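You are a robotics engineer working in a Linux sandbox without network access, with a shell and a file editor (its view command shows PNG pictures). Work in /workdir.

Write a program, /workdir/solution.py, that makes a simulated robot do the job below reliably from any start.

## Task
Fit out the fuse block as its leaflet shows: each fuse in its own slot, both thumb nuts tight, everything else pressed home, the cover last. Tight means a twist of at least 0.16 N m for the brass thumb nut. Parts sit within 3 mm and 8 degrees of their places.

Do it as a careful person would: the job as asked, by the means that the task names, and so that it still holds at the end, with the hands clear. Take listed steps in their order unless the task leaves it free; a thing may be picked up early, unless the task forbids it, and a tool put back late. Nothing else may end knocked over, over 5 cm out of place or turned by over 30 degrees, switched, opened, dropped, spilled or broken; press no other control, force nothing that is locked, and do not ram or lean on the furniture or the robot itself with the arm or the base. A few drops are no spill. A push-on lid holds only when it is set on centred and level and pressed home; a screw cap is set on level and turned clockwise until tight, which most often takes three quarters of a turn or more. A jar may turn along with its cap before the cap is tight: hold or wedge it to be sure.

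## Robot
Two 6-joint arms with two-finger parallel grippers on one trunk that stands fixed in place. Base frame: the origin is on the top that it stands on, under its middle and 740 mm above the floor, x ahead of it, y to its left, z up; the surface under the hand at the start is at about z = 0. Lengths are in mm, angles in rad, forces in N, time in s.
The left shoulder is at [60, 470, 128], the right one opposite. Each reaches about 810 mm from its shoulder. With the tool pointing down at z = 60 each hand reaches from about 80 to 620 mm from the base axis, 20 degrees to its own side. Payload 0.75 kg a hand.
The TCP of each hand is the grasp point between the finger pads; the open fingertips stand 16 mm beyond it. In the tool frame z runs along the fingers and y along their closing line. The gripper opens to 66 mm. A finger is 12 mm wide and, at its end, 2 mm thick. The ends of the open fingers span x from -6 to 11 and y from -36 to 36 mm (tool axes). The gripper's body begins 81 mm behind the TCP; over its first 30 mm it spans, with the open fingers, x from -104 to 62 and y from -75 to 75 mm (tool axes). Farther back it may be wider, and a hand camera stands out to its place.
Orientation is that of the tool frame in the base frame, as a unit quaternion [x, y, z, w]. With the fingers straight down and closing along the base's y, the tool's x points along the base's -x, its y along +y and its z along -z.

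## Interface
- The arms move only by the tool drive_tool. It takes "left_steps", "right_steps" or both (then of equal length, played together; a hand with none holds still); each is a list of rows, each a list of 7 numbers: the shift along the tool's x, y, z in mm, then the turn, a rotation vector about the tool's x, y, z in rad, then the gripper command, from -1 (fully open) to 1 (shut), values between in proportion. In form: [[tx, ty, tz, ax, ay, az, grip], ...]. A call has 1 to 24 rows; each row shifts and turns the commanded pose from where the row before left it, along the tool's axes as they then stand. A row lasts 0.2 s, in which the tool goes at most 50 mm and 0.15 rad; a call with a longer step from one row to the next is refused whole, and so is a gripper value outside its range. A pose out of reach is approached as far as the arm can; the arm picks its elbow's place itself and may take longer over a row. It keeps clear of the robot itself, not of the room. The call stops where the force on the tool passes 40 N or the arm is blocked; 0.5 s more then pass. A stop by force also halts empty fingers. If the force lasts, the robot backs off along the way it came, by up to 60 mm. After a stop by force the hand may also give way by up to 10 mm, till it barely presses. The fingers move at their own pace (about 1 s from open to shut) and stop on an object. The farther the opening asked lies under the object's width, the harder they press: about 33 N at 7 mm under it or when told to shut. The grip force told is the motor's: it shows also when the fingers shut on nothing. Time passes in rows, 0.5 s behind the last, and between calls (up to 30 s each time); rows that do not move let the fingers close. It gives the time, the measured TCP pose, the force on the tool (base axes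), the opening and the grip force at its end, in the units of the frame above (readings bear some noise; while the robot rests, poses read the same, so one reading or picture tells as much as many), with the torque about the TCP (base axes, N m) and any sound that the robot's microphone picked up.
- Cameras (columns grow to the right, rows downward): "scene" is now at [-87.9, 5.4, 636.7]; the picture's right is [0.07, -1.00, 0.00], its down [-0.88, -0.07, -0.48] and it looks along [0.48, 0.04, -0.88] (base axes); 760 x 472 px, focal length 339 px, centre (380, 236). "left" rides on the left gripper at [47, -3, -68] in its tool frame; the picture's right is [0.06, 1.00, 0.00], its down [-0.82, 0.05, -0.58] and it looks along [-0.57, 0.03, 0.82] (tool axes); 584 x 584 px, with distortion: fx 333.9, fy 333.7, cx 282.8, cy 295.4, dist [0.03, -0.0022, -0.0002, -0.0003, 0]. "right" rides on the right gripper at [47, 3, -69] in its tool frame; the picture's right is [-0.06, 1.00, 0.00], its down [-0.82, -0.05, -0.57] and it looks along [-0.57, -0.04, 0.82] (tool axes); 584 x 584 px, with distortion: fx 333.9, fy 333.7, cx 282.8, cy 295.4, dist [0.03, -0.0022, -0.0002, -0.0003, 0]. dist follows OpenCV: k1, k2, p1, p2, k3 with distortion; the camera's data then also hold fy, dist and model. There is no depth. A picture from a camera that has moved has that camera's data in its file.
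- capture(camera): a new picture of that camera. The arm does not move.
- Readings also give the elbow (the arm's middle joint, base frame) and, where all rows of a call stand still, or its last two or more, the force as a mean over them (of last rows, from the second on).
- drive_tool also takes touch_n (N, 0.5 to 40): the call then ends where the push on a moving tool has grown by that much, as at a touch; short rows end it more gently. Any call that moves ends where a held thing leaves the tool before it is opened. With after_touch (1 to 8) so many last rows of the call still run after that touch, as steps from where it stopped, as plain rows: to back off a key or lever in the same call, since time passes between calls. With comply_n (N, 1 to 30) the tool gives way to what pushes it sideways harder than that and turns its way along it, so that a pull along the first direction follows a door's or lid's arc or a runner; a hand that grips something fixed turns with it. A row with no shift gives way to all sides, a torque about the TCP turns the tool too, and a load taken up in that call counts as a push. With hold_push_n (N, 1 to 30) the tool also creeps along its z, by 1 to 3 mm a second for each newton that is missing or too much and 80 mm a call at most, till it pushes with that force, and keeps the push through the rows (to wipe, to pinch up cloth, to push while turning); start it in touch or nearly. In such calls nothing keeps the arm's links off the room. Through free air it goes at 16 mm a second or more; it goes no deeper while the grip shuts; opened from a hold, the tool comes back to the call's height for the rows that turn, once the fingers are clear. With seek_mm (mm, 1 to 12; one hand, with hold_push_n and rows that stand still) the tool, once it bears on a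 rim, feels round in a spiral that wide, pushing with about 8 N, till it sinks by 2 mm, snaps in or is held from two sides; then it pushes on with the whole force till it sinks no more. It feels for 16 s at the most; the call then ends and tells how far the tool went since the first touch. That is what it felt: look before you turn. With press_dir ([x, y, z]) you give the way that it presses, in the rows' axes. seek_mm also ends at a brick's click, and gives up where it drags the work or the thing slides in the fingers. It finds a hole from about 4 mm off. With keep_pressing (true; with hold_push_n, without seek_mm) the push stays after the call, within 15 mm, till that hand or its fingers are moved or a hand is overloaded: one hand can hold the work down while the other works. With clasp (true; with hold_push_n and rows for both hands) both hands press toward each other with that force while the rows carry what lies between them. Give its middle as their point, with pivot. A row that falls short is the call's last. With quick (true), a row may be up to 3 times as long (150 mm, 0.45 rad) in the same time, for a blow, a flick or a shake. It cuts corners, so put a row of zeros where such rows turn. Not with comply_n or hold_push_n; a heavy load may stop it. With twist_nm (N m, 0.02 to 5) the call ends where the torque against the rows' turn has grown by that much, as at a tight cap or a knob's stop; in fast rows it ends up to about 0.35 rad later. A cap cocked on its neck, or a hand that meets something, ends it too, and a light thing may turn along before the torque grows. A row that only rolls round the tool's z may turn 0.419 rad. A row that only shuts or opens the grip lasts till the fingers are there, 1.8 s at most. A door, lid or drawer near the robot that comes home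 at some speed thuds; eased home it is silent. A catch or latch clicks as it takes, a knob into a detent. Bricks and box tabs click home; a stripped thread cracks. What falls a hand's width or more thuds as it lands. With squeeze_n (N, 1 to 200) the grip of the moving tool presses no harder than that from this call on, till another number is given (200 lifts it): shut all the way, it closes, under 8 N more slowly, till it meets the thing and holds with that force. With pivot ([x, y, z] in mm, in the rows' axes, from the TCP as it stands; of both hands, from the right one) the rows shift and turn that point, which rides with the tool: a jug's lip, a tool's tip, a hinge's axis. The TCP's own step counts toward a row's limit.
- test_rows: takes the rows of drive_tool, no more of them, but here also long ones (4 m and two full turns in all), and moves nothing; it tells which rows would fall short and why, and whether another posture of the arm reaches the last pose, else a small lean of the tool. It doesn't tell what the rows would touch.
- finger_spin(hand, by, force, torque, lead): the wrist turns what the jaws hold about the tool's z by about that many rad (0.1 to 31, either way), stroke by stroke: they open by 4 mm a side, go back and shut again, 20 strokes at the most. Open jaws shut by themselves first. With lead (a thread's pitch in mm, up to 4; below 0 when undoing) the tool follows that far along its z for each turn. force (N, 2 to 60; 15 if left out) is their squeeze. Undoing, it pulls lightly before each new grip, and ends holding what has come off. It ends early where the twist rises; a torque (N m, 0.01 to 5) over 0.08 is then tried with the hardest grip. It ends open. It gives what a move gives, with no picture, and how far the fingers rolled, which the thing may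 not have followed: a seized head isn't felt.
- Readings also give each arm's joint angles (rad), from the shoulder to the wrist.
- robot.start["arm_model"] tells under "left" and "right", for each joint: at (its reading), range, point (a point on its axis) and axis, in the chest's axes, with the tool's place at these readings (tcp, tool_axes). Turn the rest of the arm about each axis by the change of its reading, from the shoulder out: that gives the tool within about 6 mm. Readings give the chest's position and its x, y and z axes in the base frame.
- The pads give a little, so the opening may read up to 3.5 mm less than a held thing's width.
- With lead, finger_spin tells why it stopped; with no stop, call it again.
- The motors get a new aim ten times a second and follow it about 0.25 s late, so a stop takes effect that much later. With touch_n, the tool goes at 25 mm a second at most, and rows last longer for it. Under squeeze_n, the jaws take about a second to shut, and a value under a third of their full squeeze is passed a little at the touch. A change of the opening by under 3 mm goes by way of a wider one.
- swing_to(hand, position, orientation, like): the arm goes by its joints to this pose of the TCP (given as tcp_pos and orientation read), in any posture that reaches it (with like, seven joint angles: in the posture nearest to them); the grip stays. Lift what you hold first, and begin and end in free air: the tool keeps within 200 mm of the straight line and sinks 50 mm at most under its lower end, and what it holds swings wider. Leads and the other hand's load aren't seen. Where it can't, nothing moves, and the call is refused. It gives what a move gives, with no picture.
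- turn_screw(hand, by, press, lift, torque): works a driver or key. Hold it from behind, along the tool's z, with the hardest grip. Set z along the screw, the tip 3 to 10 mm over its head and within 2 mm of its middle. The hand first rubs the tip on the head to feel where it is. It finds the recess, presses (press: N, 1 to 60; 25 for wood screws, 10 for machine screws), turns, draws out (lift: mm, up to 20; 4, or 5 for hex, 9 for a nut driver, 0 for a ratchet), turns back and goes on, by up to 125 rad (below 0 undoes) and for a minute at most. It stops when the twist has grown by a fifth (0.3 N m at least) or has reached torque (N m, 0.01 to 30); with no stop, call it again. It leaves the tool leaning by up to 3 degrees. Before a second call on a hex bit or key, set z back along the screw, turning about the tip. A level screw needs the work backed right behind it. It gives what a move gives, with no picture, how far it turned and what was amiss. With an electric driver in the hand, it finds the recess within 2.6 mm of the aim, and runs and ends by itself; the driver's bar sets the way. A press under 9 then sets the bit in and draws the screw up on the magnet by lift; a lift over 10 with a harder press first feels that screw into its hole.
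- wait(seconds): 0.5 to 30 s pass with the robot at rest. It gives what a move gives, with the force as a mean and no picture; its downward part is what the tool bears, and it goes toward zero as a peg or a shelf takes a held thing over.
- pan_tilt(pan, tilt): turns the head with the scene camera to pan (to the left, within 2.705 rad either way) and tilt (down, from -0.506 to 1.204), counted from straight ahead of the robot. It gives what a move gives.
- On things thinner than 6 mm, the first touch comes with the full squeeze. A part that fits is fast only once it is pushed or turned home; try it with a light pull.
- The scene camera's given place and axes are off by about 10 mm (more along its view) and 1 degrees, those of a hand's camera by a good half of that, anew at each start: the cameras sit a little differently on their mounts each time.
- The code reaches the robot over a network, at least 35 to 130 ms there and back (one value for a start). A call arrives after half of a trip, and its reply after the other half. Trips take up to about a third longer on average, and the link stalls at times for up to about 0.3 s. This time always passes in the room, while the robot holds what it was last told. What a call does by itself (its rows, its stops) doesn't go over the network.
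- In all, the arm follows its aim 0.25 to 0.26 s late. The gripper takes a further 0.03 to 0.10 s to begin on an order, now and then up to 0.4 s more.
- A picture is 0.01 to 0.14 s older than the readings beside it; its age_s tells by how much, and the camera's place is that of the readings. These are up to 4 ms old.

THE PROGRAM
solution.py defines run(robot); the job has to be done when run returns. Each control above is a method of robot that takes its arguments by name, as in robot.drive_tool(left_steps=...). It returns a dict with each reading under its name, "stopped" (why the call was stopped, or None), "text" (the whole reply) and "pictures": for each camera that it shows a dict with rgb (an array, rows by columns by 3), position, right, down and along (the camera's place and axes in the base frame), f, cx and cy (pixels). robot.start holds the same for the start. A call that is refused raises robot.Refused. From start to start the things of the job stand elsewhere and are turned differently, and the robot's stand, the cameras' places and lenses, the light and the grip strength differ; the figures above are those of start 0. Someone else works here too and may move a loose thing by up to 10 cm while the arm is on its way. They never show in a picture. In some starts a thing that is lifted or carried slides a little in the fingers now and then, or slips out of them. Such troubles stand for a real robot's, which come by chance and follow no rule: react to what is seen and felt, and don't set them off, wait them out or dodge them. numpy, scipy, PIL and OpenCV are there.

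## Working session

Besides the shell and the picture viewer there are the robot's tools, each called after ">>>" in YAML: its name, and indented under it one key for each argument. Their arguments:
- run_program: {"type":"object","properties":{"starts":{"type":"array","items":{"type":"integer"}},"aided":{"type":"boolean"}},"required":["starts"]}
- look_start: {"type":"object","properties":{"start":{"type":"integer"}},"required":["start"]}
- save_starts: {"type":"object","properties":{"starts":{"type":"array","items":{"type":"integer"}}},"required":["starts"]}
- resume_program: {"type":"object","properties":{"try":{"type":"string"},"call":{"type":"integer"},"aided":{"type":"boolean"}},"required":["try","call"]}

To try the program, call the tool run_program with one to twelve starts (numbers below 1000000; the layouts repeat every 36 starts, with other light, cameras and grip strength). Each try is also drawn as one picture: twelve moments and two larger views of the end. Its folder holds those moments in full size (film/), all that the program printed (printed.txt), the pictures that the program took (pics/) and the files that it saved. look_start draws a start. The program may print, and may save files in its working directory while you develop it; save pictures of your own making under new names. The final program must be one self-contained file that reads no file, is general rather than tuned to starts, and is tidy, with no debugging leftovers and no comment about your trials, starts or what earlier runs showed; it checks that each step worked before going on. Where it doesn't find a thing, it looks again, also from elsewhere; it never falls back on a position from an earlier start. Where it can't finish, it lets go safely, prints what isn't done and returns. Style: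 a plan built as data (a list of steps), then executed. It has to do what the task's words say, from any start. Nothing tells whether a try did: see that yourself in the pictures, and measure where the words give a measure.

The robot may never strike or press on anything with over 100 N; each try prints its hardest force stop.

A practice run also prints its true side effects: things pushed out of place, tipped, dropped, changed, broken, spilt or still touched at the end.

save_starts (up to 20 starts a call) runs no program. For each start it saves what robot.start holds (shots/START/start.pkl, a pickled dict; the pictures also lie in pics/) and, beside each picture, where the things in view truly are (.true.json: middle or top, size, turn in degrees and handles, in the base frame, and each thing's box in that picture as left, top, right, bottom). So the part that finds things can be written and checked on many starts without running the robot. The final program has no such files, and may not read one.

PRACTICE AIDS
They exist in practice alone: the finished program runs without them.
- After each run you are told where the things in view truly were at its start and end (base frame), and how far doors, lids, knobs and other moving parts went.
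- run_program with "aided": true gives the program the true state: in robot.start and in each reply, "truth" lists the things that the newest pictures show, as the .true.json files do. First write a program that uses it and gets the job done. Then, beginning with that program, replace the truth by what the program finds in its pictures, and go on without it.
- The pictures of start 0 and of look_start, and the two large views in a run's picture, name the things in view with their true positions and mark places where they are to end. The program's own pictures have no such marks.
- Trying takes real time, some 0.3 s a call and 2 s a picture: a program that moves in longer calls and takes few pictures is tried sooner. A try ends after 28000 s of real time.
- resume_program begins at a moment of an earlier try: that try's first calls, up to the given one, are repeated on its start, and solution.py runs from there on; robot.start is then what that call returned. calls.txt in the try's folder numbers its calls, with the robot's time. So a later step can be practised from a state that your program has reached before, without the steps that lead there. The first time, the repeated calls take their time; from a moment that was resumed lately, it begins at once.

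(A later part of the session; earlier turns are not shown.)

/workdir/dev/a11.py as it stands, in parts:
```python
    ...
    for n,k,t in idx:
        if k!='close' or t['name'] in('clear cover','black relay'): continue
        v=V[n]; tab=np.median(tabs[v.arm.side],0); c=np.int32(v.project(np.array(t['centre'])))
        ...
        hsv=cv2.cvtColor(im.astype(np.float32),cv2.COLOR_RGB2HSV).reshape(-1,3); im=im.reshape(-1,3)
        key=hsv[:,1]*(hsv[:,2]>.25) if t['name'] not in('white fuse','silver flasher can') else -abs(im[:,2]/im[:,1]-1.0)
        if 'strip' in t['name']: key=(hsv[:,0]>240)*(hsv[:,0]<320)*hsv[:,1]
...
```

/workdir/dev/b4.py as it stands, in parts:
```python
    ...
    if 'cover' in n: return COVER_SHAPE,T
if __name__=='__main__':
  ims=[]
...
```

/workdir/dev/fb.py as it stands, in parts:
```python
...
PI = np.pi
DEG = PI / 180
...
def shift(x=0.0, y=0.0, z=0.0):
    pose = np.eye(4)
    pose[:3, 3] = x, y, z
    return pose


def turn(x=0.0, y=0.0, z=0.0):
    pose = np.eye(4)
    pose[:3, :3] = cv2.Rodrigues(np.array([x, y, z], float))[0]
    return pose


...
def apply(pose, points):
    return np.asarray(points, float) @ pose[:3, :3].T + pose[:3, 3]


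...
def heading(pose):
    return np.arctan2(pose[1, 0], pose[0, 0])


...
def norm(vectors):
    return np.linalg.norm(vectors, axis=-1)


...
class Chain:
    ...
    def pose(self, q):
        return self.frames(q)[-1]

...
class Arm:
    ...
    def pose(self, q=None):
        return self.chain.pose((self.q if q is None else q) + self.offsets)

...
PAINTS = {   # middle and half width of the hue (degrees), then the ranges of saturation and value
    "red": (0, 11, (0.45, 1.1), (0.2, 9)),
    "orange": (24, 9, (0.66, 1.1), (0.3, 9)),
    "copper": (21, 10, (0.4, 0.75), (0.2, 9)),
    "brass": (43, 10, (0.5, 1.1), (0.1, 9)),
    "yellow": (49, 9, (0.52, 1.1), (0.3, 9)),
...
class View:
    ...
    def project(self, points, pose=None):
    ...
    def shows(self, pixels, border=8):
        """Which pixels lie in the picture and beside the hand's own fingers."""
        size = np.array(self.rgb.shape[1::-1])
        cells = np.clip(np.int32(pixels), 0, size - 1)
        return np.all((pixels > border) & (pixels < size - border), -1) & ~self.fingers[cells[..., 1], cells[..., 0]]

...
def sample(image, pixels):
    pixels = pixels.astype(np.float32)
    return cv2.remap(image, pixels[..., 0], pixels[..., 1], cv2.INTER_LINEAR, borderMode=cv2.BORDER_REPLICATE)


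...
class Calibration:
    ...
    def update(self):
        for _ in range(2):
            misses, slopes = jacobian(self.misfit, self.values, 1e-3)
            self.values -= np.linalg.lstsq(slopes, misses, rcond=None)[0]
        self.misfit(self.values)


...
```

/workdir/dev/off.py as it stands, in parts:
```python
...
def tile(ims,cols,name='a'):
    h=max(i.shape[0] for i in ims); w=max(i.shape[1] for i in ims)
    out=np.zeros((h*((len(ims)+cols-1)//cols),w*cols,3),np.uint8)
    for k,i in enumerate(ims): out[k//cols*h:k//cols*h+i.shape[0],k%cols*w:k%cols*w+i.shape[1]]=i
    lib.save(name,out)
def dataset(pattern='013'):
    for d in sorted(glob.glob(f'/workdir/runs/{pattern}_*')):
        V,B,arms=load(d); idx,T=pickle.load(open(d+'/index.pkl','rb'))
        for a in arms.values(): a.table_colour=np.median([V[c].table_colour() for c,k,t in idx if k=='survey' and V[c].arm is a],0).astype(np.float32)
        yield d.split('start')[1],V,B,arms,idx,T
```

View /workdir/view/a.png

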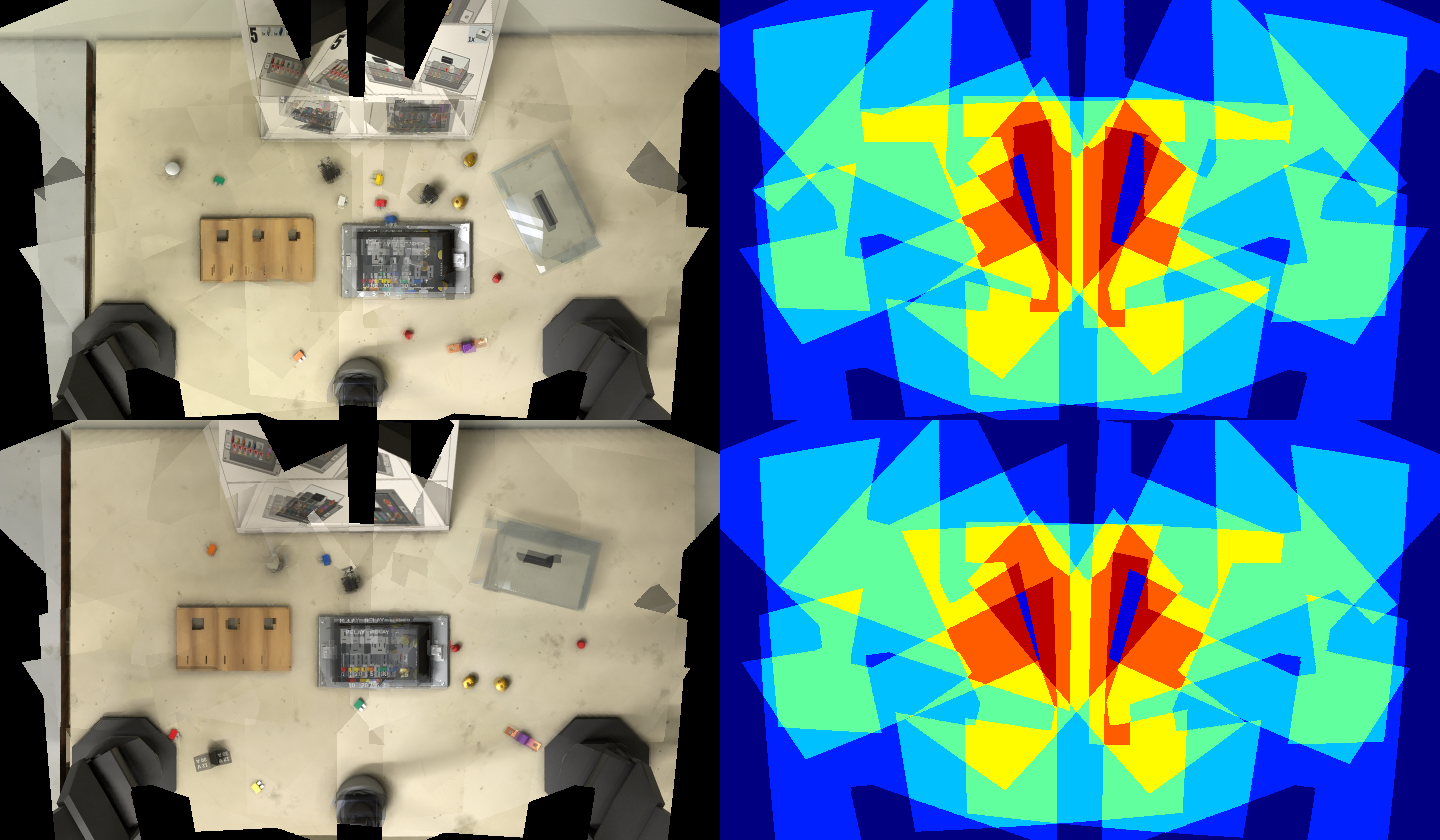

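```bash
cd /workdir/dev; cat > c6.py <<'E'
from off import *
import fb, time, sys
class Relief:
    CORNER=np.array([-200,-900])
    def __init__(self, things, margin=0):
        self.heights=np.zeros((1100,1800),np.float32)
        for corners in sorted(things,key=lambda c:c[:,2].max()):
            hull=cv2.convexHull(np.int32((corners[:,:2]-self.CORNER)[:,::-1]*16)); top=float(corners[:,2].max())
            cv2.fillConvexPoly(self.heights,hull,top,shift=4)
            if margin: cv2.polylines(self.heights,[hull],True,top,2*margin,shift=4)
    def __call__(self,points):
        cells=np.clip(np.int32(points[...,:2]-self.CORNER+0.5),0,np.array(self.heights.shape)-1)
        return self.heights[cells[...,0],cells[...,1]]
def cuboid(l,w,h,at): return apply(at,list(product((-l/2,l/2),(-w/2,w/2),(0,h))))
def kernel(length,width,yaw,pitch,gap=4,band=8):
    r=int((np.hypot(length,width)/2+gap+band)/pitch)+1
    g=np.arange(-r,r+1)*pitch; X,Y=np.meshgrid(g,g,indexing='ij')
    u,v=np.cos(yaw)*X+np.sin(yaw)*Y,-np.sin(yaw)*X+np.cos(yaw)*Y
    out=np.hypot(u,v)-length/2 if length==width else np.maximum(abs(u)-length/2,abs(v)-width/2)
    a=out<=0; b=(out>gap)&(out<=gap+band)
    return np.float32(a/a.sum()-b/b.sum())
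def search(views,ground,paint,size,height,yaws=(0,),mask=None,mode=0):
    xs=np.arange(-60,700,2.); ys=np.arange(-640,640,2.)
    X=np.stack(np.broadcast_arrays(xs[:,None],ys[None],0.),-1).copy(); X[...,2]=ground(X)+height
    tot=0; w=0; st=[]
    for v in views:
        key=('px',height)
        if key not in v.paints:
            px=v.project(X).astype(np.float32); v.paints[key]=px, v.shows(px)&(norm(X-v.pose[:3,3])<2.4*v.pose[2,3])
        px,ok=v.paints[key]
        im=sample(v.paint(paint),px)*ok; tot=tot+im; w=w+ok
    m=np.float32(tot/(w+0.3))
    resp=np.array([cv2.filter2D(m,-1,kernel(*size,y,2)) for y in yaws]); best=resp.max(0)
    if mask is not None: best=best*~mask(X)
    out=[]
    for _ in range(6):
        i,j=np.unravel_index(np.argmax(best),best.shape); out.append((round(float(best[i,j]),2),X[i,j].copy(),yaws[resp[:,i,j].argmax()]))
        cv2.circle(best,(int(j),int(i)),int(max(size)/2*.6+6),0,-1)
    return out
fb.PAINTS.update(white=(0,360,(-1,0.135),(0.66,9)),wood=(32,9,(0.42,0.8),(0.3,9)))
if __name__=='__main__':
 for s,V,B,arms,idx,T in dataset():
    t0=time.time()
    vs=[V[c] for c,k,t in idx if k=='survey']
    tr={}
    for t in T: tr.setdefault(t['name'],[]).append(np.array(t['centre']))
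    flat=Relief([])
    def rep(name,c,n=1):
        o=name.split()[0 if name.endswith('fuse') else -1][:6]+':'
        ts=tr.get(name,[]); k=0
        for sc,p,y in c:
            d=min([norm(p[:2]-t[:2]) for t in ts],default=999)
            o+=f' {sc:.2f}'+('*' if d<14 else '')
            k+=d<14
            if k>=len(ts) and d>=14: break
        return o+(' MISS' if k<len(ts) else '')
    lf=search(vs,flat,'white',(20,420),10,np.arange(-6,7,2)*DEG,mask=lambda X:(X[...,0]>600)|(X[...,0]<380))[0]
    rs=search(vs,flat,'wood',(124,224),14)[0]
    print(s,'leaflet',lf[0],lf[1][:2]-tr['leaflet'][0][:2],round(lf[2]/DEG),'rest',rs[0],rs[1][:2]-tr['fuse rest'][0][:2])
    Bt=shift(B[0,3],B[1,3],0)@turn(z=heading(B))
    things=[cuboid(142,258,8,Bt),cuboid(108,190,40,Bt),cuboid(124,224,14,shift(*rs[1][:2]))]
    ground=Relief(things)
    no=Relief([cuboid(108,190,40,Bt),cuboid(300,440,1,shift(*lf[1][:2])@turn(z=lf[2])@shift(140)),cuboid(70,70,1,np.eye(4))]+[cuboid(130,130,1,shift(40,y)) for y in (-470,470)])
    mask=lambda X:no(X)>0
    o=[]
    for name,paint,size,h,yaws in [('clear cover','black',(54,13),92,np.arange(12)*PI/12),('main fuse strip','purple',(20,20),12,(0,)),('brass thumb nut','brass',(22,22),12,(0,)),('red stud boot','red',(13,13),12,(0,)),('black relay','black',(28,28),34,(0,)),('silver flasher can','grey',(27,27),45,(0,))]+[(c+' fuse',c,(13,13),5,(0,)) for c in 'white blue green orange yellow red'.split()]:
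        o.append(rep(name,search(vs,ground,paint,size,h,yaws,mask)))
    print('  ',' | '.join(o),round(time.time()-t0))
E
python3 c6.py
```

```text
0 leaflet 0.13 [-94.   3.] 0 rest 0.6 [-6.  1.]
   cover: 0.64 0.59* 0.59 | strip: 0.83* 0.00 | nut: 0.85* 0.72* 0.43 | boot: 0.83* 0.72* 0.29 | relay: 0.50 0.46 0.45 0.44 0.42 0.42 MISS | can: 0.76* 0.50 | white: 0.45* 0.39 | blue: 0.80* 0.03 | green: 0.50* 0.11 | orange: 0.71* 0.10 | yellow: 0.76* 0.55 | red: 0.89 0.80 0.62* 0.09 3
13 leaflet 0.16 [-90.  -2.] 2 rest 0.67 [-4. -3.]
   cover: 0.72* 0.70 | strip: 0.60* 0.01 | nut: 0.83* 0.68* 0.29 | boot: 0.68* 0.67 0.58* 0.09 | relay: 0.44 0.41 0.40 0.38 0.37 0.35 MISS | can: 0.54 0.51 0.45 0.45* 0.45 | white: 0.34 0.33 0.31 0.30 0.29 0.29 MISS | blue: 0.84* 0.03 | green: 0.66* 0.00 | orange: 0.76* 0.05 | yellow: 0.46 0.44 0.42* 0.11 | red: 0.88 0.83 0.69* 0.09 3
14 leaflet 0.18 [-78.   5.] -2 rest 0.48 [ 8. -1.]
   cover: 0.75* 0.58 | strip: 0.73* 0.00 | nut: 0.75* 0.60* 0.30 | boot: 0.56* 0.54* 0.54 | relay: 0.54 0.43* 0.40 0.37* 0.36 | can: 0.83* 0.42 | white: 0.53* 0.35 | blue: 0.83* 0.00 | green: 0.88* 0.06 | orange: 0.82* 0.07 | yellow: 0.53 0.46 0.45* 0.09 | red: 0.67* 0.64 3
17 leaflet 0.19 [-94.   3.] 0 rest 0.7 [-8.  5.]
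   cover: 0.76* 0.65 | strip: 0.61* 0.00 | nut: 0.67* 0.62* 0.44 | boot: 0.67* 0.63* 0.51 | relay: 0.50 0.49 0.47 0.45 0.42* 0.38 MISS | can: 0.76* 0.51 | white: 0.63 0.45* 0.45 | blue: 0.68* 0.05 | green: 0.76* 0.00 | orange: 0.37* 0.03 | yellow: 0.78* 0.46 | red: 0.73* 0.73 3
18 leaflet 0.21 [-89.  -3.] 2 rest 0.48 [-2. -1.]
   cover: 0.69* 0.53 | strip: 0.79* 0.00 | nut: 0.79* 0.60* 0.19 | boot: 0.81* 0.57* 0.42 | relay: 0.43* 0.41 0.40 0.35 0.35 0.32 MISS | can: 0.86* 0.42 | white: 0.57* 0.38 | blue: 0.83* 0.01 | green: 0.89* 0.04 | orange: 0.26* 0.08 | yellow: 0.59 0.50 0.29* 0.10 | red: 0.85 0.83 0.72* 0.06 3
21 leaflet 0.16 [-26.  -4.] 0 rest 0.52 [ 2. -3.]
   cover: 0.74* 0.53 | strip: 0.69* 0.15 | nut: 0.75* 0.73* 0.36 | boot: 0.73* 0.71* 0.63 | relay: 0.52 0.45* 0.43 0.36 0.35 0.34 MISS | can: 0.75* 0.43 | white: 0.46* 0.32 | blue: 0.78* 0.19 | green: 0.78* 0.12 | orange: 0.74* 0.06 | yellow: 0.72* 0.53 | red: 0.88 0.83 0.74* 0.08 3
24 leaflet 0.16 [-88.  -3.] 2 rest 0.71 [0. 3.]
   cover: 0.80* 0.58 | strip: 0.79* 0.00 | nut: 0.84* 0.81* 0.56 | boot: 0.80 0.76* 0.69* 0.02 | relay: 0.48 0.44 0.41 0.39 0.38 0.38 MISS | can: 0.68 0.59 0.55* 0.52 | white: 0.45* 0.39 | blue: 0.71* 0.04 | green: 0.74* 0.11 | orange: 0.10 0.08* 0.03 | yellow: 0.88* 0.49 | red: 0.89 0.88 0.80* 0.04 3
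30 leaflet 0.23 [-88.   1.] 0 rest 0.67 [2. 1.]
   cover: 0.75* 0.59 | strip: 0.73* 0.00 | nut: 0.75* 0.71* 0.25 | boot: 0.84* 0.76 0.73* 0.02 | relay: 0.56 0.41* 0.39 0.35 0.35 0.35 MISS | can: 0.52* 0.49 | white: 0.44 0.44 0.37 0.35 0.33 0.33 MISS | blue: 0.75* 0.00 | green: 0.63* 0.00 | orange: 0.71* 0.04 | yellow: 0.57 0.54 0.44* 0.05 | red: 0.86 0.86 0.76* 0.02 3
34 leaflet 0.15 [-94.   0.] 2 rest 0.62 [-8. -1.]
   cover: 0.72 0.68 0.56* 0.54 | strip: 0.82* 0.00 | nut: 0.70* 0.63* 0.37 | boot: 0.81* 0.67* 0.35 | relay: 0.50 0.48* 0.46 0.43 0.40 0.40 MISS | can: 0.52* 0.47 | white: 0.38* 0.38 | blue: 0.49* 0.00 | green: 0.85* 0.08 | orange: 0.71* 0.12 | yellow: 0.68* 0.54 | red: 0.86 0.84 0.42* 0.10 3
7 leaflet 0.18 [-88.  -1.] 0 rest 0.77 [0. 1.]
   cover: 0.68* 0.67 | strip: 0.78* 0.00 | nut: 0.75* 0.69* 0.32 | boot: 0.69* 0.64 0.62* 0.04 | relay: 0.45 0.45* 0.42 0.39 0.38 0.38 MISS | can: 0.77* 0.44 | white: 0.50 0.40* 0.40 | blue: 0.55* 0.06 | green: 0.72* 0.03 | orange: 0.72* 0.05 | yellow: 0.56* 0.56 | red: 0.85 0.82 0.68* 0.04 3
```

```bash
cd /workdir/dev; cat > c7.py <<'E'
from c6 import *
ims=[]; 
for s,V,B,arms,idx,T in dataset():
    if s not in ('13','24','30','34'): continue
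    vs=[V[c] for c,k,t in idx if k=='survey']
    xs=np.arange(700,-60,-2.); ys=np.arange(640,-640,-2.)
    row=[]
    for paint,h in (('black',34),('white',5)):
        X=np.stack(np.broadcast_arrays(xs[:,None],ys[None],float(h)),-1); tot=0;w=0
        for v in vs:
            px=v.project(X); ok=v.shows(px)&(norm(X-v.pose[:3,3])<2.4*v.pose[2,3]); tot=tot+sample(v.paint(paint),px)*ok; w=w+ok
        im=cv2.cvtColor(np.uint8(255*tot/(w+.3)),cv2.COLOR_GRAY2RGB)
        for t in T:
            if ('relay' in t['name'] and paint=='black') or (t['name']=='white fuse' and paint=='white'):
                cv2.circle(im,(int((640-t['centre'][1])/2),int((700-t['centre'][0])/2)),16,(255,0,0),1)
        ims.append(im)
    for t in T:
        if t['name'] in('orange fuse','yellow fuse','red fuse','brass thumb nut','white fuse'):
            o=[]
            for v in vs:
                px=v.project(np.array(t['centre'],float)+[0,0,2])
                if v.shows(px) and norm(t['centre']-v.pose[:3,3])<600:
                    p=v.hsv[int(px[1])-4:int(px[1])+5,int(px[0])-4:int(px[0])+5].reshape(-1,3); k=p[np.argsort(p[:,1])[-8 if 'white' not in t['name'] else 8]]; o.append('%d/%.2f/%.2f'%tuple(k))
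            print(s,t['name'],*o)
tile(ims,2)
E
python3 c7.py
```

```text
13 orange fuse 25/0.89/0.92 24/0.84/0.96
13 red fuse 4/0.50/0.89 2/0.67/0.80
13 yellow fuse 48/0.93/0.85 46/0.31/1.01
13 white fuse 177/0.01/0.40 36/0.01/0.54 47/0.06/0.68
13 brass thumb nut 32/0.98/0.23 36/0.98/0.33 33/0.99/0.27
13 brass thumb nut 34/0.99/0.29 31/0.91/0.29 28/0.99/0.23 36/0.89/0.29
24 orange fuse 19/0.50/1.02
24 red fuse 359/0.82/0.83 0/0.79/0.83 359/0.77/0.88
24 yellow fuse 48/0.92/0.87 47/0.87/0.82 46/0.77/0.93 47/0.87/0.96
24 white fuse 45/0.13/0.85 41/0.09/0.91 40/0.10/0.83 40/0.10/0.91 45/0.11/0.91
24 brass thumb nut 30/1.00/0.17 29/0.98/0.23 33/0.96/0.34 32/0.95/0.14 31/0.99/0.21
24 brass thumb nut 40/0.89/0.28 38/0.97/0.21 38/0.87/0.30
30 orange fuse 24/0.86/0.80 23/0.86/0.70 23/0.84/0.78 24/0.86/0.90
30 red fuse 359/0.80/0.81
30 white fuse 48/0.07/0.80 47/0.07/0.41 296/0.01/0.74 39/0.01/0.77
30 brass thumb nut 37/0.90/0.43 37/0.90/0.46
30 brass thumb nut 38/0.89/0.41 41/0.78/0.44 31/0.99/0.24
30 yellow fuse 48/0.95/1.00 45/0.29/1.11 45/0.57/1.20
34 orange fuse 24/0.75/0.72 25/0.84/0.83 25/0.84/0.85 22/0.60/0.58 25/0.55/0.69
34 red fuse 0/0.80/0.74 0/0.70/0.84 11/0.31/0.76
34 yellow fuse 48/0.84/0.92 47/0.56/0.89 49/0.82/0.98
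34 white fuse 44/0.14/0.88 46/0.14/0.93 45/0.14/0.91 45/0.13/0.84 50/0.14/0.74
34 brass thumb nut 36/0.95/0.30 43/0.62/0.78 36/0.86/0.35 37/0.97/0.30 37/0.97/0.31
34 brass thumb nut 37/0.95/0.38 35/0.98/0.26
```

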